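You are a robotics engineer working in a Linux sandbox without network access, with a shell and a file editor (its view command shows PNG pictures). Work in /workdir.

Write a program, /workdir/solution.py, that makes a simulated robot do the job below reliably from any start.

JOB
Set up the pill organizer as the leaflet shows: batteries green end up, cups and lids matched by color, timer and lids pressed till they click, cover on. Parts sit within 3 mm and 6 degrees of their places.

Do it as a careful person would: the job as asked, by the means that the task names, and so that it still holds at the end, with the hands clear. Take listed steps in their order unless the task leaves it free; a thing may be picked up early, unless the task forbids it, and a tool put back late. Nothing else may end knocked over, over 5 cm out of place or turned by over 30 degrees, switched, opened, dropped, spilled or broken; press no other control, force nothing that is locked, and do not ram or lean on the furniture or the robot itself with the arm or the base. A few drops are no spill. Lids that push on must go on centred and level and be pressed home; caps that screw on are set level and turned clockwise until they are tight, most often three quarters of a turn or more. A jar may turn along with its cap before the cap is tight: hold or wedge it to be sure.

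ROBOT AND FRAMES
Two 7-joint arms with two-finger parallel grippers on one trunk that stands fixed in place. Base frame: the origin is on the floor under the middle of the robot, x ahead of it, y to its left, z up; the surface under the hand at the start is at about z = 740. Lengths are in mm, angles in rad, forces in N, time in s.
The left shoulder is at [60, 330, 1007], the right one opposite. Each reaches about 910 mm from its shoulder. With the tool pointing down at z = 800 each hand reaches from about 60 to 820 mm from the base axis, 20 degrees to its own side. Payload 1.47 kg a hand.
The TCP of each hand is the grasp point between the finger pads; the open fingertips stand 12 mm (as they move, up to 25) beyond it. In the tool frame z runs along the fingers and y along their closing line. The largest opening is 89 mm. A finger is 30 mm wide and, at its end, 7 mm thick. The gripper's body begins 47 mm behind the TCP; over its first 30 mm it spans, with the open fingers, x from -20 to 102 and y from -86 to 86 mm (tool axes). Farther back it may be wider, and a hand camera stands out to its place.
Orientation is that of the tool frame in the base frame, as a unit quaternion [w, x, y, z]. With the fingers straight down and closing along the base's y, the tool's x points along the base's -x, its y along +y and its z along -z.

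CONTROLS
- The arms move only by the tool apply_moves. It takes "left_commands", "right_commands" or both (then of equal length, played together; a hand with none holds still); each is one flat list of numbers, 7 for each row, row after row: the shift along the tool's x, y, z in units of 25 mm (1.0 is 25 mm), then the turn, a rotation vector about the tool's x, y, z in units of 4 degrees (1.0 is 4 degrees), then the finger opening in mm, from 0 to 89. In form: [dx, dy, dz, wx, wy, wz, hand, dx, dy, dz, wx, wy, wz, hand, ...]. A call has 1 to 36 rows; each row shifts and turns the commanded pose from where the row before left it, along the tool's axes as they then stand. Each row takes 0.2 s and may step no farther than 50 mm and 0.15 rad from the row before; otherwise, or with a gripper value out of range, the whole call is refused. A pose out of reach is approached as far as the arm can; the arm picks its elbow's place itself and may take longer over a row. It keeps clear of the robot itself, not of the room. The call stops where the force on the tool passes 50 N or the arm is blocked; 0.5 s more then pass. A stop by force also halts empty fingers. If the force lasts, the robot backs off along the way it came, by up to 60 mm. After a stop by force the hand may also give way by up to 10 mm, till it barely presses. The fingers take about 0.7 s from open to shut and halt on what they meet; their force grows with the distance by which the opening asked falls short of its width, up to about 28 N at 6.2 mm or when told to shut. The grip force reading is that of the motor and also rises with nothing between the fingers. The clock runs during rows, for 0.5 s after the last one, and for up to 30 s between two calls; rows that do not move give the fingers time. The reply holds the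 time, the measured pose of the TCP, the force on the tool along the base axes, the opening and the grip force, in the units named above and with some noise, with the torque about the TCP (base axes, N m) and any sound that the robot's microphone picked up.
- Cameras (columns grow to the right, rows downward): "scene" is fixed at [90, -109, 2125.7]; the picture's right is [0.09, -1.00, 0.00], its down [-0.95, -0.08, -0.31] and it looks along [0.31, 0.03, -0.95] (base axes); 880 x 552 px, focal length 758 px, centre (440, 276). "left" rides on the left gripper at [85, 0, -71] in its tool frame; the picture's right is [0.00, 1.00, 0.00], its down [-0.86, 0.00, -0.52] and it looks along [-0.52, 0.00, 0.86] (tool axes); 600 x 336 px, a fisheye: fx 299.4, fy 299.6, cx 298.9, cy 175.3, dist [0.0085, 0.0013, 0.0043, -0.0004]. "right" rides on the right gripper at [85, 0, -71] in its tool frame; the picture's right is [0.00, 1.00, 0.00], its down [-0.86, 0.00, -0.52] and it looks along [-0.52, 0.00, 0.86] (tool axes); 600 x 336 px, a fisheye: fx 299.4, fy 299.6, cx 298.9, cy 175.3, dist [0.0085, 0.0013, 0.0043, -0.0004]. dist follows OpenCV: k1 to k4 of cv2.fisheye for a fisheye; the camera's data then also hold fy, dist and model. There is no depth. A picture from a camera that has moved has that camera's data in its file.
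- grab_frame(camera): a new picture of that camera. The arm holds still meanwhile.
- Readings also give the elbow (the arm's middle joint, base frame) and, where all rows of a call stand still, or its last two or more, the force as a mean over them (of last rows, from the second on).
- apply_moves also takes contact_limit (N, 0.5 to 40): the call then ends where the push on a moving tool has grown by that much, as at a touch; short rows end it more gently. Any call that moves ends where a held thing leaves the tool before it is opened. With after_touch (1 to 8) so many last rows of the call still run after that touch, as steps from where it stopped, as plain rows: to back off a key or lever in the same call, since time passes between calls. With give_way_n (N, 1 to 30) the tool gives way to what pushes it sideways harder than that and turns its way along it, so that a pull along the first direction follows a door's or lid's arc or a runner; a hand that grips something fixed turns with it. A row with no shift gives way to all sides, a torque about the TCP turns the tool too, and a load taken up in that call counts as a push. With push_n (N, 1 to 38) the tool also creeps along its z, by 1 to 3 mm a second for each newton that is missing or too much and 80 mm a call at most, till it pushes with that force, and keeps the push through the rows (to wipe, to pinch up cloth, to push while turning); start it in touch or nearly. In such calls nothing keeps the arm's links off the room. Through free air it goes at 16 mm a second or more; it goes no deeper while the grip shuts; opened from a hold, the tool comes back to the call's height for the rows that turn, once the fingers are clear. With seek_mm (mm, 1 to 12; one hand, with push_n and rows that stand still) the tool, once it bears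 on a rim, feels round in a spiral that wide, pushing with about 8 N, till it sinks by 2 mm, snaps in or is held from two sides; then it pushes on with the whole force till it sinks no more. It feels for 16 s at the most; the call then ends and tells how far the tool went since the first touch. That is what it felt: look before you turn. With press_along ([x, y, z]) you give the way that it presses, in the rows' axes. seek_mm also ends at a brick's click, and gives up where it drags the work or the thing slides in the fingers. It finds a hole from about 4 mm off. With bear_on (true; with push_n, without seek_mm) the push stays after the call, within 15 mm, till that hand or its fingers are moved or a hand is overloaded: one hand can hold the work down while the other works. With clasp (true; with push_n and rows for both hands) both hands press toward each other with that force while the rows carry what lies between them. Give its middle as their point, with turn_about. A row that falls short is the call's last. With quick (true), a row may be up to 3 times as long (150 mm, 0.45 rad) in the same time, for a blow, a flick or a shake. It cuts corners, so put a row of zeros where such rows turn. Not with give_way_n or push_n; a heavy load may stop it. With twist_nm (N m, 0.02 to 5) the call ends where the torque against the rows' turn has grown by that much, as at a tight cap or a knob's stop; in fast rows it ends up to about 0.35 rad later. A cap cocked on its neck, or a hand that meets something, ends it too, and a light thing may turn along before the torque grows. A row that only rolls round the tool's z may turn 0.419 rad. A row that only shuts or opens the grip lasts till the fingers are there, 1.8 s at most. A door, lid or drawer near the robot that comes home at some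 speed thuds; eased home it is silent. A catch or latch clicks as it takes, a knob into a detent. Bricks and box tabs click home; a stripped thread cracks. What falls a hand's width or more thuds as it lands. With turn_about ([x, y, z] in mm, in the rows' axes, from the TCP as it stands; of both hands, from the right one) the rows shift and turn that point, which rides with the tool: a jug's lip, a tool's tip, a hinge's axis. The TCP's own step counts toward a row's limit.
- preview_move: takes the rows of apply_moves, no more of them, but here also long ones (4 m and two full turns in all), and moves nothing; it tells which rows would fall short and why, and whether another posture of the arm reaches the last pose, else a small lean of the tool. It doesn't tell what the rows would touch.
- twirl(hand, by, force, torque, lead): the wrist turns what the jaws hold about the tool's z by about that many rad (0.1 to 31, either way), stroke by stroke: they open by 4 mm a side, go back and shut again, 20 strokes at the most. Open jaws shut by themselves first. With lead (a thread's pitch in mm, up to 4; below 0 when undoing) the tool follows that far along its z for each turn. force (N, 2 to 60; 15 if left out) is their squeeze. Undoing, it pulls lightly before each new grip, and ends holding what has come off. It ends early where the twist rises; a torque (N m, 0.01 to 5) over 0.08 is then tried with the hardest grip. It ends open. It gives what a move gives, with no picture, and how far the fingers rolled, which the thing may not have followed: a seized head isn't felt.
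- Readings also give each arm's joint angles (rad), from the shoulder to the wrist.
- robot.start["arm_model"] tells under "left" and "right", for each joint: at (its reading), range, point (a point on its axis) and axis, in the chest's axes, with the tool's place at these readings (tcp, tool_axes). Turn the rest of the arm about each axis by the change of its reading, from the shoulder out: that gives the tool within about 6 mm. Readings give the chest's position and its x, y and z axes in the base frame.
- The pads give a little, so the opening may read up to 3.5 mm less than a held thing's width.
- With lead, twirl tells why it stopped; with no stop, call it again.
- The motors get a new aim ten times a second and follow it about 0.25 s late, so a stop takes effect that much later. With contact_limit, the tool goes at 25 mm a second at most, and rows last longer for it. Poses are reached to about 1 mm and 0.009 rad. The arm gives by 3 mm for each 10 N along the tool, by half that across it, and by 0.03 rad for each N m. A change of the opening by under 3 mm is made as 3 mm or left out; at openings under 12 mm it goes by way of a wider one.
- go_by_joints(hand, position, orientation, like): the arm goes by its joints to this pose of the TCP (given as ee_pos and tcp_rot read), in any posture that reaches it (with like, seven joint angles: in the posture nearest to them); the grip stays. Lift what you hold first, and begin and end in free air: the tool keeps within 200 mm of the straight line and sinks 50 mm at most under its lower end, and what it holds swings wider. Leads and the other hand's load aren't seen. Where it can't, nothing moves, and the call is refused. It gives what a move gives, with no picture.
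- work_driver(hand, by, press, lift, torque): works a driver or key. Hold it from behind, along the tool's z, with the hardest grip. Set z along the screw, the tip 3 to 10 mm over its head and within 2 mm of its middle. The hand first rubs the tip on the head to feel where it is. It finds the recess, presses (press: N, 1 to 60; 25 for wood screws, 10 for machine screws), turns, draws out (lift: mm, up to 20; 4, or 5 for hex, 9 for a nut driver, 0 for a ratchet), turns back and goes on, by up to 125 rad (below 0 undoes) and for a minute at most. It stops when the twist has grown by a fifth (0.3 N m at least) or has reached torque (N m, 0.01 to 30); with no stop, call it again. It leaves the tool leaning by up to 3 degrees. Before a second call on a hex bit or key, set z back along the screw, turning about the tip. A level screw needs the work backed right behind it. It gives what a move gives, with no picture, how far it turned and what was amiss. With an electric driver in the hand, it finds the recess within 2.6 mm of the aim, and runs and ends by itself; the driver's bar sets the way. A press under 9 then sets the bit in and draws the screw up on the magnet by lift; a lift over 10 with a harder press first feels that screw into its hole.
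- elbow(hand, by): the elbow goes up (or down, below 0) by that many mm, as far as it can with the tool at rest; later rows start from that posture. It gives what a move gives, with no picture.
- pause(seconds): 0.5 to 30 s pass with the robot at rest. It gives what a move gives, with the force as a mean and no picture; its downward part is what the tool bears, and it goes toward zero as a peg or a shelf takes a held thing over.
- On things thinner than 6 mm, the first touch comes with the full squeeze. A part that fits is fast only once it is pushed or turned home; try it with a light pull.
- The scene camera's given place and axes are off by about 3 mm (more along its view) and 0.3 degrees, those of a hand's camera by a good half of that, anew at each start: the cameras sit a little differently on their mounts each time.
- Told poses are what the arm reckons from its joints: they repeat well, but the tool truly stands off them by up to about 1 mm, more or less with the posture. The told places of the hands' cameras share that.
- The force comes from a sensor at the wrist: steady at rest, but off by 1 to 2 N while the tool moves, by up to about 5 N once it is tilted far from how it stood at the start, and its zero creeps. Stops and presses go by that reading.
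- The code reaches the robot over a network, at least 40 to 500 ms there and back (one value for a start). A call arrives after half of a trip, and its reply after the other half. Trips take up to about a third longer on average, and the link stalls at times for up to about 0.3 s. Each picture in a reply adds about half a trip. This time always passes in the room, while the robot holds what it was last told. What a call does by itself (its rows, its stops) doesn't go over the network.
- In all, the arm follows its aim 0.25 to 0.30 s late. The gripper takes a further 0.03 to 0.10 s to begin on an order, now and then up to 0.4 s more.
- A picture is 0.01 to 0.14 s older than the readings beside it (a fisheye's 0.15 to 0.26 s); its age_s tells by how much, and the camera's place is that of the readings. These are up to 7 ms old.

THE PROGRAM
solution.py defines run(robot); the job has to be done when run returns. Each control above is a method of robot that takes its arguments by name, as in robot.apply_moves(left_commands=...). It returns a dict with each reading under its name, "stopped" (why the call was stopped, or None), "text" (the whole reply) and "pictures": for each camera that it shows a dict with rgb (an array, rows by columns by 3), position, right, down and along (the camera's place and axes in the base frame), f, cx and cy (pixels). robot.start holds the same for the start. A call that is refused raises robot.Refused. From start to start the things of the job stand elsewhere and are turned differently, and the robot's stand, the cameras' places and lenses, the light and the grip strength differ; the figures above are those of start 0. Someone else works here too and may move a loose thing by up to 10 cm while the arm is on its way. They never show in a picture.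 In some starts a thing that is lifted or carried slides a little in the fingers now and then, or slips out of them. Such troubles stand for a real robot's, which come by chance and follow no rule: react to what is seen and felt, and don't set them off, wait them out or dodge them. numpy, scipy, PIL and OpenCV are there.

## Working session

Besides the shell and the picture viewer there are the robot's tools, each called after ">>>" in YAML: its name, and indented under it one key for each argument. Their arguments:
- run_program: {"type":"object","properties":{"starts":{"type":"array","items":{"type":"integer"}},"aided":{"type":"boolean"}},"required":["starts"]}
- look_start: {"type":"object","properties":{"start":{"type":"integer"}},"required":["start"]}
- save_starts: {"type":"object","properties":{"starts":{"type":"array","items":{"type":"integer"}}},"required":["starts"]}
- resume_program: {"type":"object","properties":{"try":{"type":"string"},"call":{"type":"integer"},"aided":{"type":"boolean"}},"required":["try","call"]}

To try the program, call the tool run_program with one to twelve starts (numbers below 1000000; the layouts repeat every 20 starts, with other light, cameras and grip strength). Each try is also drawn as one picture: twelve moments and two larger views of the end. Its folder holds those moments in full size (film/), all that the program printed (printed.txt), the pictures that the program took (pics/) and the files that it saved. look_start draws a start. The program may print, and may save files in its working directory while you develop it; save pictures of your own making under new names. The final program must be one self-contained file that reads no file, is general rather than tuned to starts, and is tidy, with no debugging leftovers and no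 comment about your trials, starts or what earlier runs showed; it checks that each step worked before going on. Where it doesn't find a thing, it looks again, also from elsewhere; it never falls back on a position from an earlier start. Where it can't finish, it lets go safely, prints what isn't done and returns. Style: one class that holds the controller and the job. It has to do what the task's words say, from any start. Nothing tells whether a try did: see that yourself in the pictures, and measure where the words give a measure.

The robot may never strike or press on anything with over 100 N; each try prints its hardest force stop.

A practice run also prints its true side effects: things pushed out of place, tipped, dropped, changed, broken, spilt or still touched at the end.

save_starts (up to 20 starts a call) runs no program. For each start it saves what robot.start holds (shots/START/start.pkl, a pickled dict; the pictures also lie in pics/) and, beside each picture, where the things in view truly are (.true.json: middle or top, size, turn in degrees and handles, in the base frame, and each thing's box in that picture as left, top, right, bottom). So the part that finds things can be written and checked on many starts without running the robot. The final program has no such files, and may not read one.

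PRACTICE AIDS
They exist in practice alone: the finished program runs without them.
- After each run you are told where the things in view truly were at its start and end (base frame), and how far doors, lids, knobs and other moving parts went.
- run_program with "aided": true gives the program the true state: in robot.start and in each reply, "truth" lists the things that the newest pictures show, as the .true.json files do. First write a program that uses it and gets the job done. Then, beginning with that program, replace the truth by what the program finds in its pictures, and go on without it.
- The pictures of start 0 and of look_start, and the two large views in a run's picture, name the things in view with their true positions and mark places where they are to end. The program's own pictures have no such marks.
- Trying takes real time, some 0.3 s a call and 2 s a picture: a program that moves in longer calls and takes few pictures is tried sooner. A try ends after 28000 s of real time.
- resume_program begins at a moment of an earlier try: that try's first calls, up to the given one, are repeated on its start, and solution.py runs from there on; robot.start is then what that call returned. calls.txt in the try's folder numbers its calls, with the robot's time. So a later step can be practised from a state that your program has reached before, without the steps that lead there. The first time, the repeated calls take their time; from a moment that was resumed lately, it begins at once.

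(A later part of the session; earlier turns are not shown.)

>>> run_program:
  starts: [0,1,2,3,4,5,6,7,8,10,11,12]

```text
start 0: the program ran to its end; ended at 567 s after 248 calls; force stops 0; side effects: none; picture: runs/017_start0/film.png
truly, at the start (base frame, mm): pill organizer base middle [537.0, -19.0, 762.0], turned -88.0 degrees; day cup middle [326.0, 151.0, 755.0], turned -83.0 degrees; day cup middle [442.0, 287.0, 755.0], turned -129.0 degrees; day cup middle [440.0, 212.0, 755.0], turned 120.0 degrees; day cup middle [523.0, 279.0, 755.0], turned -108.0 degrees; day cup middle [363.0, 82.0, 755.0], turned -96.0 degrees; day cup middle [500.0, 135.0, 755.0], turned -110.0 degrees; day cup middle [578.0, 140.0, 755.0], turned -95.0 degrees; timer battery middle [558.0, 215.0, 765.0], turned 41.0 degrees; timer battery middle [654.0, 126.0, 765.0], turned 29.0 degrees; dust cover middle [669.0, -332.0, 784.0], turned -100.0 degrees; day lid middle [491.0, -414.0, 747.0], turned 38.0 degrees; day lid middle [599.0, -171.0, 747.0], turned -83.0 degrees; day lid middle [461.0, -255.0, 747.0], turned -134.0 degrees; day lid middle [405.0, -419.0, 747.0], turned -38.0 degrees; day lid middle [484.0, -177.0, 747.0], turned -59.0 degrees
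truly, at the end (base frame, mm): pill organizer base middle [537.0, -19.0, 762.0], turned -88.0 degrees; day cup middle [326.0, 151.0, 755.0], turned -83.0 degrees; day cup middle [442.0, 287.0, 755.0], turned -129.0 degrees; day cup middle [440.0, 212.0, 755.0], turned 120.0 degrees; day cup middle [595.0, 11.0, 769.0], turned -143.0 degrees; day cup middle [597.0, -46.0, 769.0], turned -93.0 degrees; day cup middle [500.0, 135.0, 755.0], turned -110.0 degrees; day cup middle [497.0, -73.0, 769.0], turned -118.0 degrees; timer battery middle [558.0, 215.0, 765.0], turned 41.0 degrees; timer battery middle [654.0, 126.0, 765.0], turned 29.0 degrees; dust cover middle [537.0, -21.0, 798.0], turned -51.0 degrees; day lid middle [491.0, -414.0, 747.0], turned 38.0 degrees; day lid middle [599.0, -171.0, 747.0], turned -83.0 degrees; day lid middle [461.0, -255.0, 747.0], turned -134.0 degrees; day lid middle [405.0, -419.0, 747.0], turned -38.0 degrees; day lid middle [456.0, -185.0, 747.0], turned -81.0 degrees
plan C
('cup', 4) done after 0
('cup', 3) done after 0
('cup', 6) done after 0
('cover', 0) done after 4
sim 567 s real 993 s pics 80

start 1: the program ran to its end; ended at 1032 s after 376 calls; force stops 0; side effects: none; picture: runs/017_start1/film.png
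truly, at the start (base frame, mm): pill organizer base middle [556.0, -49.0, 762.0], turned -93.0 degrees; day cup middle [312.0, 192.0, 755.0], turned 80.0 degrees; day cup middle [419.0, 312.0, 755.0], turned -32.0 degrees; day cup middle [476.0, 136.0, 755.0], turned -86.0 degrees; day cup middle [527.0, 240.0, 755.0], turned -86.0 degrees; day cup middle [312.0, 10.0, 755.0], turned -171.0 degrees; day cup middle [540.0, 150.0, 755.0], turned 57.0 degrees; day cup middle [620.0, 125.0, 755.0], turned -83.0 degrees; timer battery middle [679.0, 97.0, 765.0], turned -159.0 degrees; timer battery middle [431.0, 231.0, 765.0], turned -59.0 degrees; dust cover middle [715.0, -371.0, 784.0], turned -96.0 degrees; day lid middle [394.0, -527.0, 747.0], turned -177.0 degrees; day lid middle [679.0, -206.0, 747.0], turned -64.0 degrees; day lid middle [543.0, -317.0, 747.0], turned -94.0 degrees; day lid middle [452.0, -420.0, 747.0], turned -96.0 degrees; day lid middle [544.0, -206.0, 747.0], turned 15.0 degrees
truly, at the end (base frame, mm): pill organizer base middle [556.0, -49.0, 762.0], turned -93.0 degrees; day cup middle [491.0, -45.0, 769.0], turned 99.0 degrees; day cup middle [419.0, 312.0, 755.0], turned -32.0 degrees; day cup middle [476.0, 136.0, 755.0], turned -86.0 degrees; day cup middle [527.0, 240.0, 755.0], turned -86.0 degrees; day cup middle [312.0, 10.0, 755.0], turned -171.0 degrees; day cup middle [540.0, 150.0, 755.0], turned 57.0 degrees; day cup middle [512.0, -98.0, 769.0], turned 40.0 degrees; timer battery middle [679.0, 97.0, 765.0], turned -159.0 degrees; timer battery middle [431.0, 231.0, 765.0], turned -59.0 degrees; dust cover middle [715.0, -371.0, 784.0], turned -96.0 degrees; day lid middle [394.0, -527.0, 747.0], turned -177.0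 degrees; day lid middle [679.0, -206.0, 747.0], turned -64.0 degrees; day lid middle [543.0, -317.0, 747.0], turned -94.0 degrees; day lid middle [452.0, -420.0, 747.0], turned -96.0 degrees; day lid middle [542.0, -205.0, 747.0], turned 15.0 degrees
plan B
('cup', 0) done after 2
('cup', 6) done after 2
('lid', 6) done after 3
sim 1032 s real 1665 s pics 124

start 2: the program ran to its end; ended at 629 s after 249 calls; force stops 0; side effects: none; picture: runs/017_start2/film.png
truly, at the start (base frame, mm): pill organizer base middle [569.0, -80.0, 762.0], turned -92.0 degrees; day cup middle [384.0, 261.0, 755.0], turned -31.0 degrees; day cup middle [521.0, 276.0, 755.0], turned 79.0 degrees; day cup middle [401.0, 74.0, 755.0], turned -137.0 degrees; day cup middle [495.0, 155.0, 755.0], turned -97.0 degrees; day cup middle [478.0, 74.0, 755.0], turned -80.0 degrees; day cup middle [596.0, 77.0, 755.0], turned -84.0 degrees; day cup middle [750.0, 21.0, 755.0], turned -83.0 degrees; timer battery middle [413.0, 147.0, 765.0], turned 115.0 degrees; timer battery middle [715.0, -98.0, 765.0], turned -160.0 degrees; dust cover middle [645.0, -381.0, 784.0], turned -97.0 degrees; day lid middle [500.0, -531.0, 747.0], turned 26.0 degrees; day lid middle [737.0, -174.0, 747.0], turned -93.0 degrees; day lid middle [474.0, -238.0, 747.0], turned 83.0 degrees; day lid middle [403.0, -445.0, 747.0], turned -23.0 degrees; day lid middle [654.0, -236.0, 747.0], turned -92.0 degrees
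truly, at the end (base frame, mm): pill organizer base middle [569.0, -80.0, 762.0], turned -92.0 degrees; day cup middle [384.0, 261.0, 755.0], turned -31.0 degrees; day cup middle [530.0, -27.0, 769.0], turned 48.0 degrees; day cup middle [401.0, 74.0, 755.0], turned -137.0 degrees; day cup middle [502.0, 159.0, 755.0], turned -36.0 degrees; day cup middle [478.0, 74.0, 755.0], turned -80.0 degrees; day cup middle [580.0, -145.0, 769.0], turned -101.0 degrees; day cup middle [525.0, -130.0, 769.0], turned -103.0 degrees; timer battery middle [413.0, 147.0, 765.0], turned 115.0 degrees; timer battery middle [715.0, -98.0, 765.0], turned -160.0 degrees; dust cover middle [569.0, -80.0, 798.0], turned -74.0 degrees; day lid middle [500.0, -531.0, 747.0], turned 26.0 degrees; day lid middle [737.0, -174.0, 747.0], turned -93.0 degrees; day lid middle [474.0, -238.0, 747.0], turned 83.0 degrees; day lid middle [403.0, -445.0, 747.0], turned -23.0 degrees; day lid middle [689.0, -296.0, 747.0], turned -172.0 degrees
plan C
('cup', 6) done after 0
('cup', 5) done after 0
('cup', 1) done after 0
('cover', 0) done after 4
sim 628 s real 1125 s pics 85

start 3: the program ran to its end; ended at 1148 s after 423 calls; force stops 2, the hardest at 53 N; side effects: none; picture: runs/017_start3/film.png
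truly, at the start (base frame, mm): pill organizer base middle [543.0, -122.0, 762.0], turned -95.0 degrees; day cup middle [369.0, 95.0, 755.0], turned 135.0 degrees; day cup middle [546.0, 303.0, 755.0], turned 17.0 degrees; day cup middle [363.0, -26.0, 755.0], turned -96.0 degrees; day cup middle [487.0, 114.0, 755.0], turned -2.0 degrees; day cup middle [433.0, 52.0, 755.0], turned -87.0 degrees; day cup middle [665.0, 55.0, 755.0], turned -114.0 degrees; day cup middle [542.0, 96.0, 755.0], turned 92.0 degrees; timer battery middle [679.0, 156.0, 765.0], turned -72.0 degrees; timer battery middle [499.0, 198.0, 765.0], turned 159.0 degrees; dust cover middle [618.0, -440.0, 784.0], turned -92.0 degrees; day lid middle [408.0, -572.0, 747.0], turned 19.0 degrees; day lid middle [675.0, -293.0, 747.0], turned -117.0 degrees; day lid middle [455.0, -388.0, 747.0], turned -93.0 degrees; day lid middle [478.0, -505.0, 747.0], turned 157.0 degrees; day lid middle [521.0, -284.0, 747.0], turned -94.0 degrees
truly, at the end (base frame, mm): pill organizer base middle [543.0, -122.0, 762.0], turned -95.0 degrees; day cup middle [369.0, 95.0, 755.0], turned 135.0 degrees; day cup middle [546.0, 303.0, 755.0], turned 17.0 degrees; day cup middle [363.0, -26.0, 755.0], turned -96.0 degrees; day cup middle [487.0, 114.0, 755.0], turned -2.0 degrees; day cup middle [433.0, 52.0, 755.0], turned -87.0 degrees; day cup middle [665.0, 55.0, 755.0], turned -114.0 degrees; day cup middle [542.0, 96.0, 755.0], turned 92.0 degrees; timer battery middle [544.0, -111.0, 779.0], turned -146.0 degrees; timer battery middle [542.0, -132.0, 779.0], turned -8.0 degrees; dust cover middle [618.0, -441.0, 784.0], turned -92.0 degrees; day lid middle [408.0, -572.0, 747.0], turned 19.0 degrees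; day lid middle [675.0, -293.0, 747.0], turned -117.0 degrees; day lid middle [454.0, -397.0, 747.0], turned -89.0 degrees; day lid middle [478.0, -505.0, 747.0], turned 157.0 degrees; day lid middle [519.0, -277.0, 747.0], turned -94.0 degrees
plan A
('battery', 0) done after 2
('battery', 1) done after 2
('timer', 0) FAILED
sim 1148 s real 1937 s pics 126

start 4: the program ran to its end; ended at 1509 s after 478 calls; force stops 0; side effects: none; picture: runs/017_start4/film.png
truly, at the start (base frame, mm): pill organizer base middle [597.0, -65.0, 762.0], turned -90.0 degrees; day cup middle [481.0, 232.0, 755.0], turned -5.0 degrees; day cup middle [691.0, 283.0, 755.0], turned 149.0 degrees; day cup middle [372.0, -7.0, 755.0], turned -1.0 degrees; day cup middle [636.0, 196.0, 755.0], turned -84.0 degrees; day cup middle [518.0, 114.0, 755.0], turned -120.0 degrees; day cup middle [579.0, 80.0, 755.0], turned -91.0 degrees; day cup middle [746.0, 13.0, 755.0], turned -113.0 degrees; timer battery middle [766.0, 113.0, 765.0], turned 167.0 degrees; timer battery middle [525.0, 173.0, 765.0], turned 9.0 degrees; dust cover middle [646.0, -392.0, 784.0], turned -70.0 degrees; day lid middle [431.0, -568.0, 747.0], turned 24.0 degrees; day lid middle [660.0, -209.0, 747.0], turned -89.0 degrees; day lid middle [392.0, -200.0, 747.0], turned -86.0 degrees; day lid middle [319.0, -416.0, 747.0], turned 141.0 degrees; day lid middle [591.0, -232.0, 747.0], turned -93.0 degrees
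truly, at the end (base frame, mm): pill organizer base middle [597.0, -65.0, 762.0], turned -90.0 degrees; day cup middle [481.0, 232.0, 755.0], turned -5.0 degrees; day cup middle [691.0, 283.0, 755.0], turned 149.0 degrees; day cup middle [372.0, -7.0, 755.0], turned -1.0 degrees; day cup middle [657.0, -36.0, 769.0], turned -121.0 degrees; day cup middle [657.0, -94.0, 769.0], turned -146.0 degrees; day cup middle [579.0, 80.0, 755.0], turned -91.0 degrees; day cup middle [746.0, 13.0, 755.0], turned -113.0 degrees; timer battery middle [766.0, 113.0, 765.0], turned 167.0 degrees; timer battery middle [525.0, 173.0, 765.0], turned 9.0 degrees; dust cover middle [646.0, -392.0, 784.0], turned -70.0 degrees; day lid middle [431.0, -568.0, 747.0], turned 24.0 degrees; day lid middle [663.0, -215.0, 747.0], turned -89.0 degrees; day lid middle [392.0, -200.0, 747.0], turned -86.0 degrees; day lid middle [657.0, -36.0, 785.0], turned -36.0 degrees; day lid middle [421.0, -95.0, 747.0], turned -66.0 degrees
plan L
('cup', 4) done after 1
('cup', 3) done after 0
('lid', 3) done after 3
('lid', 4) FAILED
sim 1509 s real 2418 s pics 149

start 5: the program ran to its end; ended at 1065 s after 363 calls; force stops 0; side effects: none; picture: runs/017_start5/film.png
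truly, at the start (base frame, mm): pill organizer base middle [588.0, -158.0, 762.0], turned -96.0 degrees; day cup middle [272.0, -2.0, 755.0], turned 111.0 degrees; day cup middle [486.0, 175.0, 755.0], turned 101.0 degrees; day cup middle [461.0, 36.0, 755.0], turned 104.0 degrees; day cup middle [536.0, 103.0, 755.0], turned -107.0 degrees; day cup middle [366.0, -79.0, 755.0], turned 146.0 degrees; day cup middle [525.0, 3.0, 755.0], turned -178.0 degrees; day cup middle [663.0, 26.0, 755.0], turned -98.0 degrees; timer battery middle [788.0, 116.0, 765.0], turned 128.0 degrees; timer battery middle [678.0, 150.0, 765.0], turned -14.0 degrees; dust cover middle [611.0, -475.0, 784.0], turned -88.0 degrees; day lid middle [320.0, -614.0, 747.0], turned 138.0 degrees; day lid middle [653.0, -328.0, 747.0], turned -71.0 degrees; day lid middle [362.0, -414.0, 747.0], turned 25.0 degrees; day lid middle [432.0, -516.0, 747.0], turned -61.0 degrees; day lid middle [464.0, -336.0, 747.0], turned -118.0 degrees
truly, at the end (base frame, mm): pill organizer base middle [588.0, -158.0, 762.0], turned -96.0 degrees; day cup middle [522.0, -150.0, 769.0], turned 110.0 degrees; day cup middle [552.0, -102.0, 769.0], turned 88.0 degrees; day cup middle [461.0, 36.0, 755.0], turned 104.0 degrees; day cup middle [536.0, 103.0, 755.0], turned -107.0 degrees; day cup middle [366.0, -79.0, 755.0], turned 146.0 degrees; day cup middle [520.0, 16.0, 755.0], turned 171.0 degrees; day cup middle [663.0, 26.0, 755.0], turned -98.0 degrees; timer battery middle [788.0, 116.0, 765.0], turned 128.0 degrees; timer battery middle [678.0, 150.0, 765.0], turned -14.0 degrees; dust cover middle [611.0, -475.0, 784.0], turned -88.0 degrees; day lid middle [404.0, -199.0, 747.0], turned 30.0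 degrees; day lid middle [653.0, -328.0, 747.0], turned -71.0 degrees; day lid middle [362.0, -414.0, 747.0], turned 25.0 degrees; day lid middle [432.0, -516.0, 747.0], turned -61.0 degrees; day lid middle [464.0, -336.0, 747.0], turned -118.0 degrees
plan B
('cup', 1) done after 1
('cup', 0) done after 1
('lid', 0) FAILED
sim 1065 s real 1744 s pics 117

start 6: the program ran to its end; ended at 1068 s after 403 calls; force stops 0; side effects: none; picture: runs/017_start6/film.png
truly, at the start (base frame, mm): pill organizer base middle [569.0, -123.0, 762.0], turned -89.0 degrees; day cup middle [352.0, 152.0, 755.0], turned -6.0 degrees; day cup middle [479.0, 233.0, 755.0], turned 101.0 degrees; day cup middle [347.0, 14.0, 755.0], turned -108.0 degrees; day cup middle [453.0, 142.0, 755.0], turned -63.0 degrees; day cup middle [432.0, 32.0, 755.0], turned -92.0 degrees; day cup middle [530.0, 75.0, 755.0], turned -75.0 degrees; day cup middle [660.0, 61.0, 755.0], turned -79.0 degrees; timer battery middle [664.0, 113.0, 765.0], turned -171.0 degrees; timer battery middle [705.0, 260.0, 765.0], turned -150.0 degrees; dust cover middle [616.0, -428.0, 784.0], turned -92.0 degrees; day lid middle [438.0, -582.0, 747.0], turned 133.0 degrees; day lid middle [631.0, -287.0, 747.0], turned -115.0 degrees; day lid middle [478.0, -391.0, 747.0], turned -84.0 degrees; day lid middle [404.0, -503.0, 747.0], turned 45.0 degrees; day lid middle [459.0, -286.0, 747.0], turned -90.0 degrees
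truly, at the end (base frame, mm): pill organizer base middle [569.0, -123.0, 762.0], turned -89.0 degrees; day cup middle [352.0, 152.0, 755.0], turned -6.0 degrees; day cup middle [479.0, 233.0, 755.0], turned 101.0 degrees; day cup middle [347.0, 14.0, 755.0], turned -108.0 degrees; day cup middle [453.0, 142.0, 755.0], turned -63.0 degrees; day cup middle [432.0, 32.0, 755.0], turned -92.0 degrees; day cup middle [530.0, 75.0, 755.0], turned -75.0 degrees; day cup middle [660.0, 66.0, 755.0], turned -80.0 degrees; timer battery middle [569.0, -113.0, 779.0], turned 7.0 degrees; timer battery middle [569.0, -133.0, 779.0], turned -179.0 degrees; dust cover middle [616.0, -428.0, 784.0], turned -92.0 degrees; day lid middle [438.0, -588.0, 747.0], turned 148.0 degrees; day lid middle [631.0, -287.0, 747.0], turned -115.0 degrees; day lid middle [478.0, -391.0, 747.0], turned -84.0 degrees; day lid middle [392.0, -489.0, 747.0], turned 35.0 degrees; day lid middle [459.0, -286.0, 747.0], turned -90.0 degrees
plan A
('battery', 0) done after 4
('battery', 1) done after 3
('timer', 0) done after 1
sim 1068 s real 1800 s pics 123

start 7: the program ran to its end; ended at 609 s after 254 calls; force stops 0; side effects: none; picture: runs/017_start7/film.png
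truly, at the start (base frame, mm): pill organizer base middle [555.0, -6.0, 762.0], turned -92.0 degrees; day cup middle [422.0, 326.0, 755.0], turned -29.0 degrees; day cup middle [522.0, 322.0, 755.0], turned -63.0 degrees; day cup middle [472.0, 191.0, 755.0], turned -84.0 degrees; day cup middle [472.0, 256.0, 755.0], turned -100.0 degrees; day cup middle [378.0, 52.0, 755.0], turned -44.0 degrees; day cup middle [530.0, 185.0, 755.0], turned -100.0 degrees; day cup middle [603.0, 149.0, 755.0], turned -101.0 degrees; timer battery middle [659.0, 148.0, 765.0], turned 130.0 degrees; timer battery middle [707.0, 165.0, 765.0], turned 122.0 degrees; dust cover middle [730.0, -355.0, 784.0], turned -19.0 degrees; day lid middle [513.0, -491.0, 747.0], turned -59.0 degrees; day lid middle [602.0, -172.0, 747.0], turned -110.0 degrees; day lid middle [408.0, -230.0, 747.0], turned -69.0 degrees; day lid middle [455.0, -415.0, 747.0], turned -74.0 degrees; day lid middle [503.0, -227.0, 747.0], turned -160.0 degrees
truly, at the end (base frame, mm): pill organizer base middle [555.0, -6.0, 762.0], turned -92.0 degrees; day cup middle [422.0, 326.0, 755.0], turned -29.0 degrees; day cup middle [515.0, 47.0, 769.0], turned -94.0 degrees; day cup middle [571.0, 58.0, 769.0], turned -93.0 degrees; day cup middle [472.0, 256.0, 755.0], turned -100.0 degrees; day cup middle [613.0, -37.0, 769.0], turned -41.0 degrees; day cup middle [530.0, 185.0, 755.0], turned -100.0 degrees; day cup middle [603.0, 149.0, 755.0], turned -101.0 degrees; timer battery middle [659.0, 148.0, 765.0], turned 130.0 degrees; timer battery middle [707.0, 165.0, 765.0], turned 122.0 degrees; dust cover middle [556.0, -6.0, 798.0], turned -41.0 degrees; day lid middle [513.0, -491.0, 747.0], turned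 -59.0 degrees; day lid middle [625.0, -117.0, 747.0], turned -109.0 degrees; day lid middle [408.0, -230.0, 747.0], turned -69.0 degrees; day lid middle [455.0, -415.0, 747.0], turned -74.0 degrees; day lid middle [503.0, -227.0, 747.0], turned -160.0 degrees
plan C
('cup', 2) done after 0
('cup', 1) done after 0
('cup', 4) done after 0
('cover', 0) done after 4
sim 609 s real 979 s pics 81

start 8: the program ran to its end; ended at 816 s after 285 calls; force stops 0; side effects: none; picture: runs/017_start8/film.png
truly, at the start (base frame, mm): pill organizer base middle [647.0, 35.0, 762.0], turned -90.0 degrees; day cup middle [704.0, 191.0, 755.0], turned -17.0 degrees; day cup middle [687.0, 400.0, 755.0], turned 14.0 degrees; day cup middle [436.0, 225.0, 755.0], turned -105.0 degrees; day cup middle [579.0, 315.0, 755.0], turned -78.0 degrees; day cup middle [481.0, 135.0, 755.0], turned -56.0 degrees; day cup middle [552.0, 215.0, 755.0], turned -89.0 degrees; day cup middle [805.0, 235.0, 755.0], turned -16.0 degrees; timer battery middle [500.0, 196.0, 765.0], turned 173.0 degrees; timer battery middle [488.0, 324.0, 765.0], turned 173.0 degrees; dust cover middle [808.0, -357.0, 784.0], turned -130.0 degrees; day lid middle [624.0, -341.0, 747.0], turned 100.0 degrees; day lid middle [753.0, -129.0, 747.0], turned -102.0 degrees; day lid middle [549.0, -172.0, 747.0], turned 78.0 degrees; day lid middle [452.0, -270.0, 747.0], turned -79.0 degrees; day lid middle [691.0, -171.0, 747.0], turned -7.0 degrees
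truly, at the end (base frame, mm): pill organizer base middle [647.0, 35.0, 762.0], turned -90.0 degrees; day cup middle [704.0, 191.0, 755.0], turned -17.0 degrees; day cup middle [687.0, 400.0, 755.0], turned 14.0 degrees; day cup middle [436.0, 225.0, 755.0], turned -105.0 degrees; day cup middle [579.0, 315.0, 755.0], turned -78.0 degrees; day cup middle [481.0, 135.0, 755.0], turned -56.0 degrees; day cup middle [662.0, -29.0, 769.0], turned -107.0 degrees; day cup middle [605.0, -17.0, 769.0], turned -42.0 degrees; timer battery middle [500.0, 196.0, 765.0], turned 173.0 degrees; timer battery middle [488.0, 324.0, 765.0], turned 173.0 degrees; dust cover middle [808.0, -357.0, 784.0], turned -130.0 degrees; day lid middle [624.0, -341.0, 747.0], turned 100.0 degrees; day lid middle [753.0, -129.0, 747.0], turned -102.0 degrees; day lid middle [549.0, -172.0, 747.0], turned 78.0 degrees; day lid middle [452.0, -270.0, 747.0], turned -79.0 degrees; day lid middle [691.0, -171.0, 747.0], turned -7.0 degrees
plan L
('cup', 6) done after 0
('cup', 5) done after 0
('lid', 5) FAILED
sim 816 s real 1358 s pics 89

start 10: the program ran to its end; ended at 1249 s after 444 calls; force stops 0; side effects: none; picture: runs/017_start10/film.png
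truly, at the start (base frame, mm): pill organizer base middle [597.0, -165.0, 762.0], turned -90.0 degrees; day cup middle [336.0, 77.0, 755.0], turned -137.0 degrees; day cup middle [515.0, 108.0, 755.0], turned 145.0 degrees; day cup middle [419.0, 46.0, 755.0], turned 158.0 degrees; day cup middle [590.0, 90.0, 755.0], turned 12.0 degrees; day cup middle [399.0, -142.0, 755.0], turned -111.0 degrees; day cup middle [510.0, -1.0, 755.0], turned -69.0 degrees; day cup middle [672.0, 15.0, 755.0], turned -81.0 degrees; timer battery middle [748.0, -39.0, 765.0], turned -50.0 degrees; timer battery middle [725.0, 35.0, 765.0], turned -170.0 degrees; dust cover middle [711.0, -514.0, 784.0], turned -101.0 degrees; day lid middle [322.0, -578.0, 747.0], turned 139.0 degrees; day lid middle [747.0, -311.0, 747.0], turned -98.0 degrees; day lid middle [381.0, -327.0, 747.0], turned -62.0 degrees; day lid middle [397.0, -422.0, 747.0], turned 167.0 degrees; day lid middle [630.0, -343.0, 747.0], turned -105.0 degrees
truly, at the end (base frame, mm): pill organizer base middle [597.0, -165.0, 762.0], turned -90.0 degrees; day cup middle [336.0, 77.0, 755.0], turned -137.0 degrees; day cup middle [515.0, 108.0, 755.0], turned 145.0 degrees; day cup middle [419.0, 46.0, 755.0], turned 158.0 degrees; day cup middle [590.0, 90.0, 755.0], turned 12.0 degrees; day cup middle [399.0, -142.0, 755.0], turned -111.0 degrees; day cup middle [611.0, -229.0, 769.0], turned -121.0 degrees; day cup middle [555.0, -217.0, 769.0], turned -149.0 degrees; timer battery middle [748.0, -39.0, 765.0], turned -50.0 degrees; timer battery middle [725.0, 35.0, 765.0], turned -170.0 degrees; dust cover middle [711.0, -514.0, 784.0], turned -101.0 degrees; day lid middle [322.0, -578.0, 747.0], turned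 139.0 degrees; day lid middle [747.0, -311.0, 747.0], turned -98.0 degrees; day lid middle [381.0, -327.0, 747.0], turned -62.0 degrees; day lid middle [397.0, -422.0, 747.0], turned 167.0 degrees; day lid middle [640.0, -346.0, 747.0], turned -86.0 degrees
plan B
('cup', 6) done after 2
('cup', 5) done after 2
('lid', 5) FAILED
sim 1249 s real 2170 s pics 141

start 11: the program ran to its end; ended at 631 s after 205 calls; force stops 0; side effects: none; picture: runs/017_start11/film.png
truly, at the start (base frame, mm): pill organizer base middle [588.0, 31.0, 762.0], turned -99.0 degrees; day cup middle [444.0, 318.0, 755.0], turned -167.0 degrees; day cup middle [543.0, 362.0, 755.0], turned -84.0 degrees; day cup middle [523.0, 288.0, 755.0], turned -79.0 degrees; day cup middle [520.0, 223.0, 755.0], turned -81.0 degrees; day cup middle [416.0, 247.0, 755.0], turned 97.0 degrees; day cup middle [580.0, 203.0, 755.0], turned -90.0 degrees; day cup middle [642.0, 204.0, 755.0], turned 139.0 degrees; timer battery middle [628.0, 394.0, 765.0], turned 137.0 degrees; timer battery middle [623.0, 300.0, 765.0], turned -78.0 degrees; dust cover middle [680.0, -327.0, 784.0], turned -7.0 degrees; day lid middle [503.0, -381.0, 747.0], turned -40.0 degrees; day lid middle [662.0, -139.0, 747.0], turned -84.0 degrees; day lid middle [493.0, -151.0, 747.0], turned -1.0 degrees; day lid middle [387.0, -280.0, 747.0], turned -107.0 degrees; day lid middle [573.0, -172.0, 747.0], turned -74.0 degrees
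truly, at the end (base frame, mm): pill organizer base middle [588.0, 31.0, 762.0], turned -99.0 degrees; day cup middle [444.0, 318.0, 755.0], turned -167.0 degrees; day cup middle [543.0, 362.0, 755.0], turned -84.0 degrees; day cup middle [523.0, 288.0, 755.0], turned -79.0 degrees; day cup middle [520.0, 223.0, 755.0], turned -81.0 degrees; day cup middle [416.0, 247.0, 755.0], turned 97.0 degrees; day cup middle [577.0, 211.0, 755.0], turned -96.0 degrees; day cup middle [647.0, 212.0, 755.0], turned 137.0 degrees; timer battery middle [628.0, 394.0, 765.0], turned 137.0 degrees; timer battery middle [606.0, 194.0, 747.0], turned -68.0 degrees; dust cover middle [680.0, -327.0, 784.0], turned -7.0 degrees; day lid middle [503.0, -381.0, 747.0], turned -40.0 degrees; day lid middle [662.0, -139.0, 747.0], turned -84.0 degrees; day lid middle [493.0, -151.0, 747.0], turned -1.0 degrees; day lid middle [387.0, -280.0, 747.0], turned -107.0 degrees; day lid middle [573.0, -172.0, 747.0], turned -74.0 degrees
plan A
('battery', 0) FAILED
sim 631 s real 1148 s pics 77

start 12: the program ran to its end; ended at 699 s after 274 calls; force stops 0; side effects: none; picture: runs/017_start12/film.png
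truly, at the start (base frame, mm): pill organizer base middle [498.0, -62.0, 762.0], turned -96.0 degrees; day cup middle [296.0, 109.0, 755.0], turned 149.0 degrees; day cup middle [499.0, 273.0, 755.0], turned 166.0 degrees; day cup middle [462.0, 125.0, 755.0], turned -84.0 degrees; day cup middle [504.0, 202.0, 755.0], turned -107.0 degrees; day cup middle [435.0, 205.0, 755.0], turned 9.0 degrees; day cup middle [537.0, 112.0, 755.0], turned -91.0 degrees; day cup middle [609.0, 100.0, 755.0], turned 62.0 degrees; timer battery middle [679.0, 96.0, 765.0], turned 107.0 degrees; timer battery middle [389.0, 271.0, 765.0], turned -124.0 degrees; dust cover middle [592.0, -388.0, 784.0], turned -86.0 degrees; day lid middle [471.0, -607.0, 747.0], turned 105.0 degrees; day lid middle [657.0, -233.0, 747.0], turned -114.0 degrees; day lid middle [430.0, -350.0, 747.0], turned -17.0 degrees; day lid middle [430.0, -488.0, 747.0], turned 33.0 degrees; day lid middle [499.0, -224.0, 747.0], turned 166.0 degrees
truly, at the end (base frame, mm): pill organizer base middle [498.0, -62.0, 762.0], turned -96.0 degrees; day cup middle [296.0, 109.0, 755.0], turned 149.0 degrees; day cup middle [463.0, -6.0, 769.0], turned 133.0 degrees; day cup middle [520.0, 0.0, 769.0], turned -94.0 degrees; day cup middle [504.0, 202.0, 755.0], turned -107.0 degrees; day cup middle [435.0, 205.0, 755.0], turned 9.0 degrees; day cup middle [537.0, 112.0, 755.0], turned -91.0 degrees; day cup middle [609.0, 100.0, 755.0], turned 62.0 degrees; timer battery middle [679.0, 96.0, 765.0], turned 107.0 degrees; timer battery middle [389.0, 271.0, 765.0], turned -124.0 degrees; dust cover middle [592.0, -388.0, 784.0], turned -86.0 degrees; day lid middle [471.0, -607.0, 747.0], turned 105.0 degrees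; day lid middle [463.0, -6.0, 785.0], turned -11.0 degrees; day lid middle [520.0, 0.0, 785.0], turned 153.0 degrees; day lid middle [430.0, -488.0, 747.0], turned 33.0 degrees; day lid middle [499.0, -224.0, 747.0], turned 166.0 degrees
plan L
('cup', 2) done after 1
('cup', 1) done after 0
('lid', 1) done after 1
('lid', 2) done after 2
sim 699 s real 1177 s pics 90
```

```bash
cd /workdir && ls && wc -l src/* && ls runs | tail -30 && cat build.sh
```

```text
build.sh
cam.py
cases.py
devlib.py
dv.py
fit.py
harness.py
hs.py
m1.py
pics
rec.py
runs
shots
show.py
slips.py
snap.py
snaps
sol.py
solution.py
src
src_v1
start0
summ.py
t1.py
t10.py
t11.py
t12.py
t13.py
t14.py
t15.py
t16.py
t17.py
t18.py
t19.py
t2.py
t20.py
t21.py
t3.py
t4.py
t5.py
t6.py
t7.py
t8.py
t9.py
tr.py
v
x_drop.py
x_probe.py
x_stats.py
x_timer.py
  134 src/a_head.py
  226 src/b_vision.py
  191 src/c_find.py
  182 src/c_stray.py
  161 src/d_plan.py
  641 src/e_job.py
 1535 total
011_start11
011_start12
011_start13
011_start2
011_start3
011_start4
011_start6
011_start7
011_start8
011_start9
012_start2
013_start13
013_start2
013_start8
013_start9
014_start2
015_start8
016_start13
017_start0
017_start1
017_start10
017_start11
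017_start12
017_start2
017_start3
017_start4
017_start5
017_start6
017_start7
017_start8
#!/bin/bash
# build.sh [final | extra.py]
cd /workdir && cat src/[a-z]_*.py > sol.py
if [ "$1" == final ]; then cp sol.py solution.py; else cat sol.py harness.py $1 > solution.py; fi
python3 -c "import solution"
```

```bash
cd /workdir && cat src/a_head.py src/b_vision.py
```

```text
"""Sets up the pill organizer: batteries, timer, cups, lids and cover, in the leaflet's order.

Everything is found in the hand cameras' pictures by fitting the outlines of the parts, which
are all stacks of round pieces. Lengths are in mm, angles in rad and hues in degrees.
"""
import colorsys
import functools
import itertools
from types import SimpleNamespace

import cv2
import numpy as np
from scipy.optimize import linear_sum_assignment
from scipy.spatial.transform import Rotation

HANDS = ("left", "right")
UP = np.array([0.0, 0.0, 1.0])
TABLE = 740.0

# The days' colours, clockwise round the base: name, hue, half the range of hues, saturation, value.
DAYS = (("red", 2, 13, 0.9, 0.65), ("orange", 23, 15, 0.9, 0.8), ("yellow", 50, 19, 0.85, 0.8),
        ("green", 114, 24, 0.85, 0.5), ("blue", 229, 20, 0.85, 0.6), ("purple", 272, 25, 0.8, 0.55),
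        ("pink", 328, 26, 0.5, 0.85))
LIME = ("lime", 82, 20, 0.7, 0.6)
TEAL = ("teal", 146, 24, 0.65, 0.45)
WHITE, GREY, METAL, BLACK = ((level,) * 3 for level in (0.9, 0.7, 0.5, 0.12))

# Each kind of part: its radius and height, the radius where it is gripped, how far below its top the
# fingers reach, the height of its underside over the base's plate once it is in place, how far above
# that it meets the rim that it has to pass, and the lean from which it surely falls back upright.
KINDS = {
    "battery": SimpleNamespace(radius=7.0, height=50.5, grip=7.0, bite=12.0, seat=0.0, entry=30.0, lean=0.1),
    "timer": SimpleNamespace(radius=24.4, height=35.0, grip=24.2, bite=16.0, seat=22.0, entry=29.0, lean=0.6),
    "cup": SimpleNamespace(radius=19.0, height=30.0, grip=19.0, bite=14.0, seat=0.0, entry=7.0, lean=0.6),
    "lid": SimpleNamespace(radius=20.0, height=14.0, grip=20.0, bite=8.0, seat=24.0, entry=7.0, lean=1.15),
    "cover": SimpleNamespace(radius=93.5, height=88.0, grip=13.7, bite=14.0, seat=0.0, entry=58.0, lean=0.3),
}
BY_DAY, CLICKING = ("cup", "lid"), ("timer", "lid")
PLATE_RADIUS, PLATE_HEIGHT, RING_CIRCLE, TUBE_OFFSET, DOT_OFFSET = 107.5, 14.0, 66.0, 10.0, 12.5
LEAFLET_WIDTH, LEAFLET_HEIGHT, LEAFLET_LEAN = 420.0, 300.0, np.radians(29)


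# ---------------------------------------------------------------------------------- shapes

def turned(vector):
    return Rotation.from_rotvec(vector).as_matrix()


def unit(vectors):
    return vectors / (np.linalg.norm(vectors, axis=-1, keepdims=True) + 1e-12)


def changed(record, **fields):
    return SimpleNamespace(**{**vars(record), **fields})


def paint(colour):
    return colorsys.hsv_to_rgb(colour[1] / 360, colour[3], colour[4])


def piece(outer, low, high, rgb, inner=0.0, x=0.0, y=0.0):
    """A solid or hollow cylinder along the z axis of the body that it belongs to."""
    return [x, y, outer, inner, low, high, *rgb]


def make_part(kind, day, middle, axes=np.eye(3)):
    """A part, with its origin in its middle. Cups and lids have a day, and so a colour."""
    if kind == "battery":
        pieces = [piece(6.9, -25.2, 10, BLACK), piece(7.1, 10, 23.6, paint(LIME)), piece(7, 23.6, 23.8, METAL)]
    elif kind == "timer":
        pieces = [piece(24.4, -16.8, 15.9, WHITE), piece(5, 15.9, 16.2, paint(TEAL), x=DOT_OFFSET)]
    elif kind == "cup":
        pieces = [piece(18.8, -14.2, 15, paint(DAYS[day]))]
    elif kind == "lid":
        pieces = [piece(19.75, -2.1, 5.8, paint(DAYS[day])), piece(15.5, -7, -2.1, paint(DAYS[day]))]
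    else:
        pieces = [piece(14.2, 23, 41.9, paint(TEAL))]
    return SimpleNamespace(kind=kind, day=day, pieces=np.array(pieces), p=np.array(middle, float), R=axes)


def stood_up(part):
    """A part that stands on the table, with its height and lean made exact."""
    return changed(part, p=np.array([*part.p[:2], TABLE + KINDS[part.kind].height / 2]),
                   R=turned(UP * np.arctan2(part.R[1, 0], part.R[0, 0])))


def seat_offset(kind, index):
    """Where a part's middle belongs, in the frame of the base: x points to the first day."""
    z = KINDS[kind].seat + KINDS[kind].height / 2
    if kind in BY_DAY:
        angle = -2 * np.pi * index / len(DAYS)
        return np.array([RING_CIRCLE * np.cos(angle), RING_CIRCLE * np.sin(angle), z])
    return np.array([0.0, TUBE_OFFSET * (1 - 2 * index) if kind == "battery" else 0.0, z])


def part_in_seat(base, step):
    """The part of a step (kind, index) where it belongs, less the timer's dot, which may be anywhere."""
    part = make_part(*step, base.p + base.R @ seat_offset(*step), base.R)
    return changed(part, pieces=part.pieces[:1 if part.kind == "timer" else None])


def make_base(p, axes, seated):
    """The base, with its origin on its plate, and the parts of the steps that are done."""
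    pieces = [piece(PLATE_RADIUS, -PLATE_HEIGHT, 0, WHITE), piece(24.3, 0, 22, BLACK), piece(21, 22, 30, BLACK)]
    for day, colour in enumerate(DAYS):
        x, y, _ = seat_offset("cup", day)
        pieces.append(piece(22.4, 0, 7, paint(colour), 19.55, x, y))
    for step in seated:
        part = part_in_seat(SimpleNamespace(p=np.zeros(3), R=np.eye(3)), step)
        pieces.extend(part.pieces + np.r_[part.p[:2], 0, 0, part.p[2], part.p[2], 0, 0, 0])
    return SimpleNamespace(kind="base", pieces=np.array(pieces), p=p, R=axes)


def fingertip(opening):
    """How far the fingertips stand beyond the TCP."""
    return np.sqrt(55.0 ** 2 - (opening / 2 - 9) ** 2) - 30.04


def box_surface(xs, ys, zs, spacing):
    grids = [np.linspace(a, b, int(np.ceil(abs(b - a) / spacing)) + 1) for a, b in (xs, ys, zs)]
    points = np.stack(np.meshgrid(*grids, indexing="ij"), -1)
    inside = np.zeros(points.shape[:3], bool)
    inside[1:-1, 1:-1, 1:-1] = True
    return points[~inside]


def finger_boxes(opening, margin=0.0):
    """Points on the boxes that hold the two fingers, in the tool frame."""
    tip, half = fingertip(opening), opening / 2
    steps = ((0, 20, 7), (20, 40, 12), (40, 53, 19), (53, 68, 33))
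    return [box_surface((-15 - margin, 15 + margin), (side * (half - margin), side * (half + thick + margin)),
                        (tip - far, tip - near + margin), 7)
            for near, far, thick in steps for side in (-1, 1)]


# ---------------------------------------------------------------------------------- pictures

def camera_axes(picture):
    u, _, v = np.linalg.svd(np.array([picture["right"], picture["down"], picture["along"]], float).T)
    return u @ v


def make_view(picture, tcp, opening, mount, correction):
    """A white-balanced fisheye picture with the poses of its camera and of the tool."""
    rgb = np.asarray(picture["rgb"], np.float32) / 255
    sample = rgb[::3, ::3].reshape(-1, 3)
    high, low = sample.max(1), sample.min(1)
    neutral = sample[(high > 0.35) & (high < 0.96) & (high - low < 0.25 * high)]
    if len(neutral) > 100:
        rgb = rgb / np.median(neutral / neutral.mean(1, keepdims=True), 0)
    axes = camera_axes(picture)
    tool = SimpleNamespace(p=np.array(tcp, float), R=axes @ mount.R.T)
    view = SimpleNamespace(p=tool.p + tool.R @ mount.p, R=axes, tool=tool, k=np.array(picture["dist"]),
                           f=np.array([picture["f"], picture["fy"]]), c=np.array([picture["cx"], picture["cy"]]),
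                           tones=tones(rgb).astype(np.float32),
                           hsv=cv2.cvtColor(cv2.GaussianBlur(rgb, (0, 0), 0.8), cv2.COLOR_RGB2HSV))
    view = remounted(view, correction)
    usable = np.zeros(rgb.shape[:2], np.uint8)
    cv2.circle(usable, (int(view.c[0]), int(view.c[1])), int(1.07 * view.f[0]), 1, -1)
    usable[:3] = usable[-3:] = usable[:, :3] = usable[:, -3:] = 0
    for box in finger_boxes(opening, 1.5):
        corners = project(view, tool.p + box @ tool.R.T)
        cv2.fillConvexPoly(usable, cv2.convexHull(np.round(corners).astype(np.int32)), 0)
    view.usable = usable > 0
    return view


def remounted(view, correction):
    """The view with its camera shifted and turned on its mount."""
    return changed(view, p=view.p + view.R @ correction[:3], R=view.R @ turned(correction[3:]))


def tones(rgb):
    """Brightness and two colour differences, which count more than it does."""
    return np.asarray(rgb) @ np.array([[0.33, 1.0, 0.58], [0.45, -1.0, 0.58], [0.22, 0.0, -1.16]])


def lens(view, angle):
    square = angle * angle
    return 1 + square * (view.k[0] + square * (view.k[1] + square * (view.k[2] + square * view.k[3])))


def project(view, points):
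    local = (points - view.p) @ view.R
    across = np.hypot(local[..., 0], local[..., 1]) + 1e-9
    angle = np.arctan2(across, local[..., 2])
    return local[..., :2] * (angle * lens(view, np.minimum(angle, 1.5)) / across)[..., None] * view.f + view.c


def rays(view, pixels):
    offset = (pixels - view.c) / view.f
    radius = np.hypot(offset[..., :1], offset[..., 1:]) + 1e-9
    angle = radius
    for _ in range(4):
        angle = radius / lens(view, np.minimum(angle, 1.5))
    return np.concatenate([offset * np.sin(angle) / radius, np.cos(angle)], -1) @ view.R.T


def at_height(view, pixels, z):
    """The points of a level plane that these pixels show."""
    directions = rays(view, pixels)
    return view.p + directions * (z - view.p[2]) / np.minimum(directions[..., 2:], -1e-3)


def sample(image, pixels):
    return cv2.remap(image.astype(np.float32, copy=False), pixels.astype(np.float32), None, cv2.INTER_LINEAR)


def is_usable(view, pixels):
    columns, rows = np.round(pixels[..., 0]).astype(int), np.round(pixels[..., 1]).astype(int)
    return view.usable[rows.clip(0, view.usable.shape[0] - 1), columns.clip(0, view.usable.shape[1] - 1)]


def hue_gap(a, b):
    return (a - b + 180) % 360 - 180


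def colourful(view, floor=0.22):
    saturation, value = view.hsv[..., 1], view.hsv[..., 2]
    return view.usable & (saturation * value > floor * (value + 0.12))


def coloured(view, colour):
    return colourful(view) & (np.abs(hue_gap(view.hsv[..., 0], colour[1])) < colour[2])


# ---------------------------------------------------------------------------------- outline fitting

def depths(origins, directions, body):
    """How far each ray goes till it meets each piece of a body; infinitely far where it misses."""
    x, y, outer, inner, low, high = body.pieces[:, :6].T
    start, (dx, dy, dz) = ((np.atleast_2d(vectors) @ body.R).T[:, :, None] for vectors in (origins - body.p, directions))
    flat = dx * dx + dy * dy + 1e-12
    nearest = (dx * (x - start[0]) + dy * (y - start[1])) / flat
    miss = ((x - start[0]) ** 2 + (y - start[1]) ** 2) / flat - nearest ** 2
    wall, bore = (np.sqrt(np.maximum(radius ** 2 / flat - miss, 0)) for radius in (outer, inner))
    first, second = (low - start[2]) / (dz + 1e-12), (high - start[2]) / (dz + 1e-12)
    enter = np.maximum(nearest - wall, np.minimum(first, second))
    leave = np.minimum(nearest + wall, np.maximum(first, second))
    enter = np.where(np.abs(enter - nearest) < bore, nearest + bore, enter)
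    return np.where((enter < leave) & (enter > 0), enter, np.inf)


def first_hit(origin, directions, bodies):
    """For each ray the number of the piece that it meets first, counted through all bodies, or -1."""
    reach = np.hstack([depths(origin, directions, body) for body in bodies])
    return np.where(np.isfinite(reach.min(1)), reach.argmin(1), -1)


def palette_of(bodies):
    """The colours of the bodies' pieces, with the table's at the end."""
    return np.vstack([body.pieces[:, 6:] for body in bodies] + [GREY])


def outline(view, body, others=()):
    """The visible points of a body's outline, their normals in the picture and the change of tone there."""
    eye = (view.p - body.p) @ body.R
    points, tangents, owners = [], [], []
    for number, (x, y, outer, inner, low, high) in enumerate(body.pieces[:, :6]):
        for radius, z in itertools.product((outer, inner) if inner else (outer,), (low, high)):
            angles = np.linspace(0, 2 * np.pi, int(np.clip(2.5 * radius, 24, 100)), endpoint=False)
            cos, sin = np.cos(angles), np.sin(angles)
            points.append(np.stack([x + radius * cos, y + radius * sin, np.full_like(cos, z)], 1))
            tangents.append(np.stack([-sin, cos, 0 * cos], 1))
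            owners.append(np.full(len(cos), number))
        distance, heights = np.hypot(eye[0] - x, eye[1] - y), np.arange(low + 2, high - 1, 2.5)
        for side in (-1, 1) if distance > 1.2 * outer else ():
            angle = np.arctan2(eye[1] - y, eye[0] - x) + side * np.arccos(outer / distance)
            points.append([x + outer * np.cos(angle), y + outer * np.sin(angle), 0] + heights[:, None] * UP)
            tangents.append(np.tile(UP, (len(heights), 1)))
            owners.append(np.full(len(heights), number))
    points, tangents, owners = np.vstack(points), np.vstack(tangents), np.concatenate(owners)
    pixels = project(view, body.p + points @ body.R.T)
    normals = unit(project(view, body.p + (points + 0.1 * tangents) @ body.R.T) - pixels)[:, ::-1] * [1, -1]
    keep = np.flatnonzero(is_usable(view, pixels + 2 * normals) & is_usable(view, pixels - 2 * normals))
    bodies = [body, *others]

    def beside(step):
        return first_hit(view.p, rays(view, pixels[keep] + step * normals[keep]), bodies)

    behind, ahead = beside(-0.15), beside(0.15)
    edge = (behind != ahead) & ((behind == owners[keep]) | (ahead == owners[keep]))
    keep, behind, ahead = keep[edge], behind[edge], ahead[edge]
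    palette = tones(palette_of(bodies))
    change = palette[ahead] - palette[behind]
    clear = (beside(-2) == behind) & (beside(2) == ahead) & (np.linalg.norm(change, axis=1) > 0.1)
    return SimpleNamespace(points=points[keep[clear]], normals=normals[keep[clear]], change=change[clear])


def find_edges(view, pixels, edge, reach):
    """How far along its normal each point's edge lies in the picture, and its strength for the light there."""
    steps = np.arange(-reach - 1, reach + 1.01, 0.25)
    line = pixels[:, None] + edge.normals[:, None] * steps[:, None]
    profile, steps = sample(view.tones, line), steps[4:-4]
    slope = (profile[:, 8:] - profile[:, :-8]) * unit(edge.change)[:, None]
    brightness = np.where(np.abs(edge.change[:, :1]) < 0.3, np.abs(slope[..., 0]), slope[..., 0])
    response = (brightness + slope[..., 1] + slope[..., 2]) * is_usable(view, line[:, 4:-4])
    best = (response * (1 - 0.3 * np.abs(steps) / reach)).argmax(1)
    strength = response[np.arange(len(best)), best]
    weight = np.maximum(response - 0.6 * strength[:, None], 0) * (np.abs(steps - steps[best][:, None]) < 1.6)
    light = np.minimum(profile[..., 0].mean(1) * 1.5 + 0.15, 1)
    return (weight * steps).sum(1) / (weight.sum(1) + 1e-9), strength / light


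def support(views, body, others=(), within=1.3):
    """The share of a body's outline that the pictures show where it should be, and its point count."""
    found = total = 0
    for view in views:
        edge = outline(view, body, others)
        if len(edge.points):
            offset, strength = find_edges(view, project(view, body.p + edge.points @ body.R.T), edge, within + 2)
            found += np.sum((np.abs(offset) < within) & (strength > 0.045))
            total += len(offset)
    return found / (total + 8), total


def fit(views, body, freedom, others=(), reaches=(8, 4, 2.5, 2.5), frame=np.eye(3)):
    """Moves a body till its outline lies on the pictures' edges.

    freedom tells how far it may be off along and round the three axes of frame, and may go on
    with the same for the camera's mount. The result carries its score and the mount's correction.
    """
    freedom = np.pad(np.array(freedom, float), (0, 12 - len(freedom)))
    free, values = freedom > 0, np.zeros(np.count_nonzero(freedom))

    def posed(values):
        change = np.zeros(12)
        change[free] = values * freedom[free]
        return changed(body, p=body.p + frame @ change[:3], R=turned(frame @ change[3:6]) @ body.R,
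                       correction=change[6:])

    def pixels_of(view, moved, edge):
        return project(remounted(view, moved.correction) if free[6] else view, moved.p + edge.points @ moved.R.T)

    for reach in reaches:
        moved, seen = posed(values), []
        for view in views:
            edge = outline(remounted(view, moved.correction), moved, others)
            if len(edge.points) >= 6:
                seen.append((view, edge))
        if not seen:
            break
        nudged = [posed(values + nudge) for nudge in 0.01 * np.eye(len(values))]
        offsets, weights, slopes = [], [], []
        for view, edge in seen:
            pixels = pixels_of(view, moved, edge)
            offset, strength = find_edges(view, pixels, edge, reach)
            offsets.append(offset)
            weights.append(np.clip(strength / 0.2, 0, 1) ** 2)
            slopes.append([((pixels_of(view, other, edge) - pixels) * edge.normals).sum(1) / 0.01 for other in nudged])
        offsets, weights, slopes = np.concatenate(offsets), np.concatenate(weights), np.hstack(slopes)
        step = np.zeros(len(values))
        for tolerance in np.geomspace(reach, reach / 5, 8):
            weighted = slopes * weights / (1 + ((offsets - step @ slopes) / tolerance) ** 2)
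            step = np.linalg.solve(weighted @ slopes.T + np.eye(len(values)), weighted @ offsets - values)
        values = values + step
    moved = posed(values)
    moved.score, moved.count = support([remounted(view, moved.correction) for view in views], moved, others)
    return moved
```

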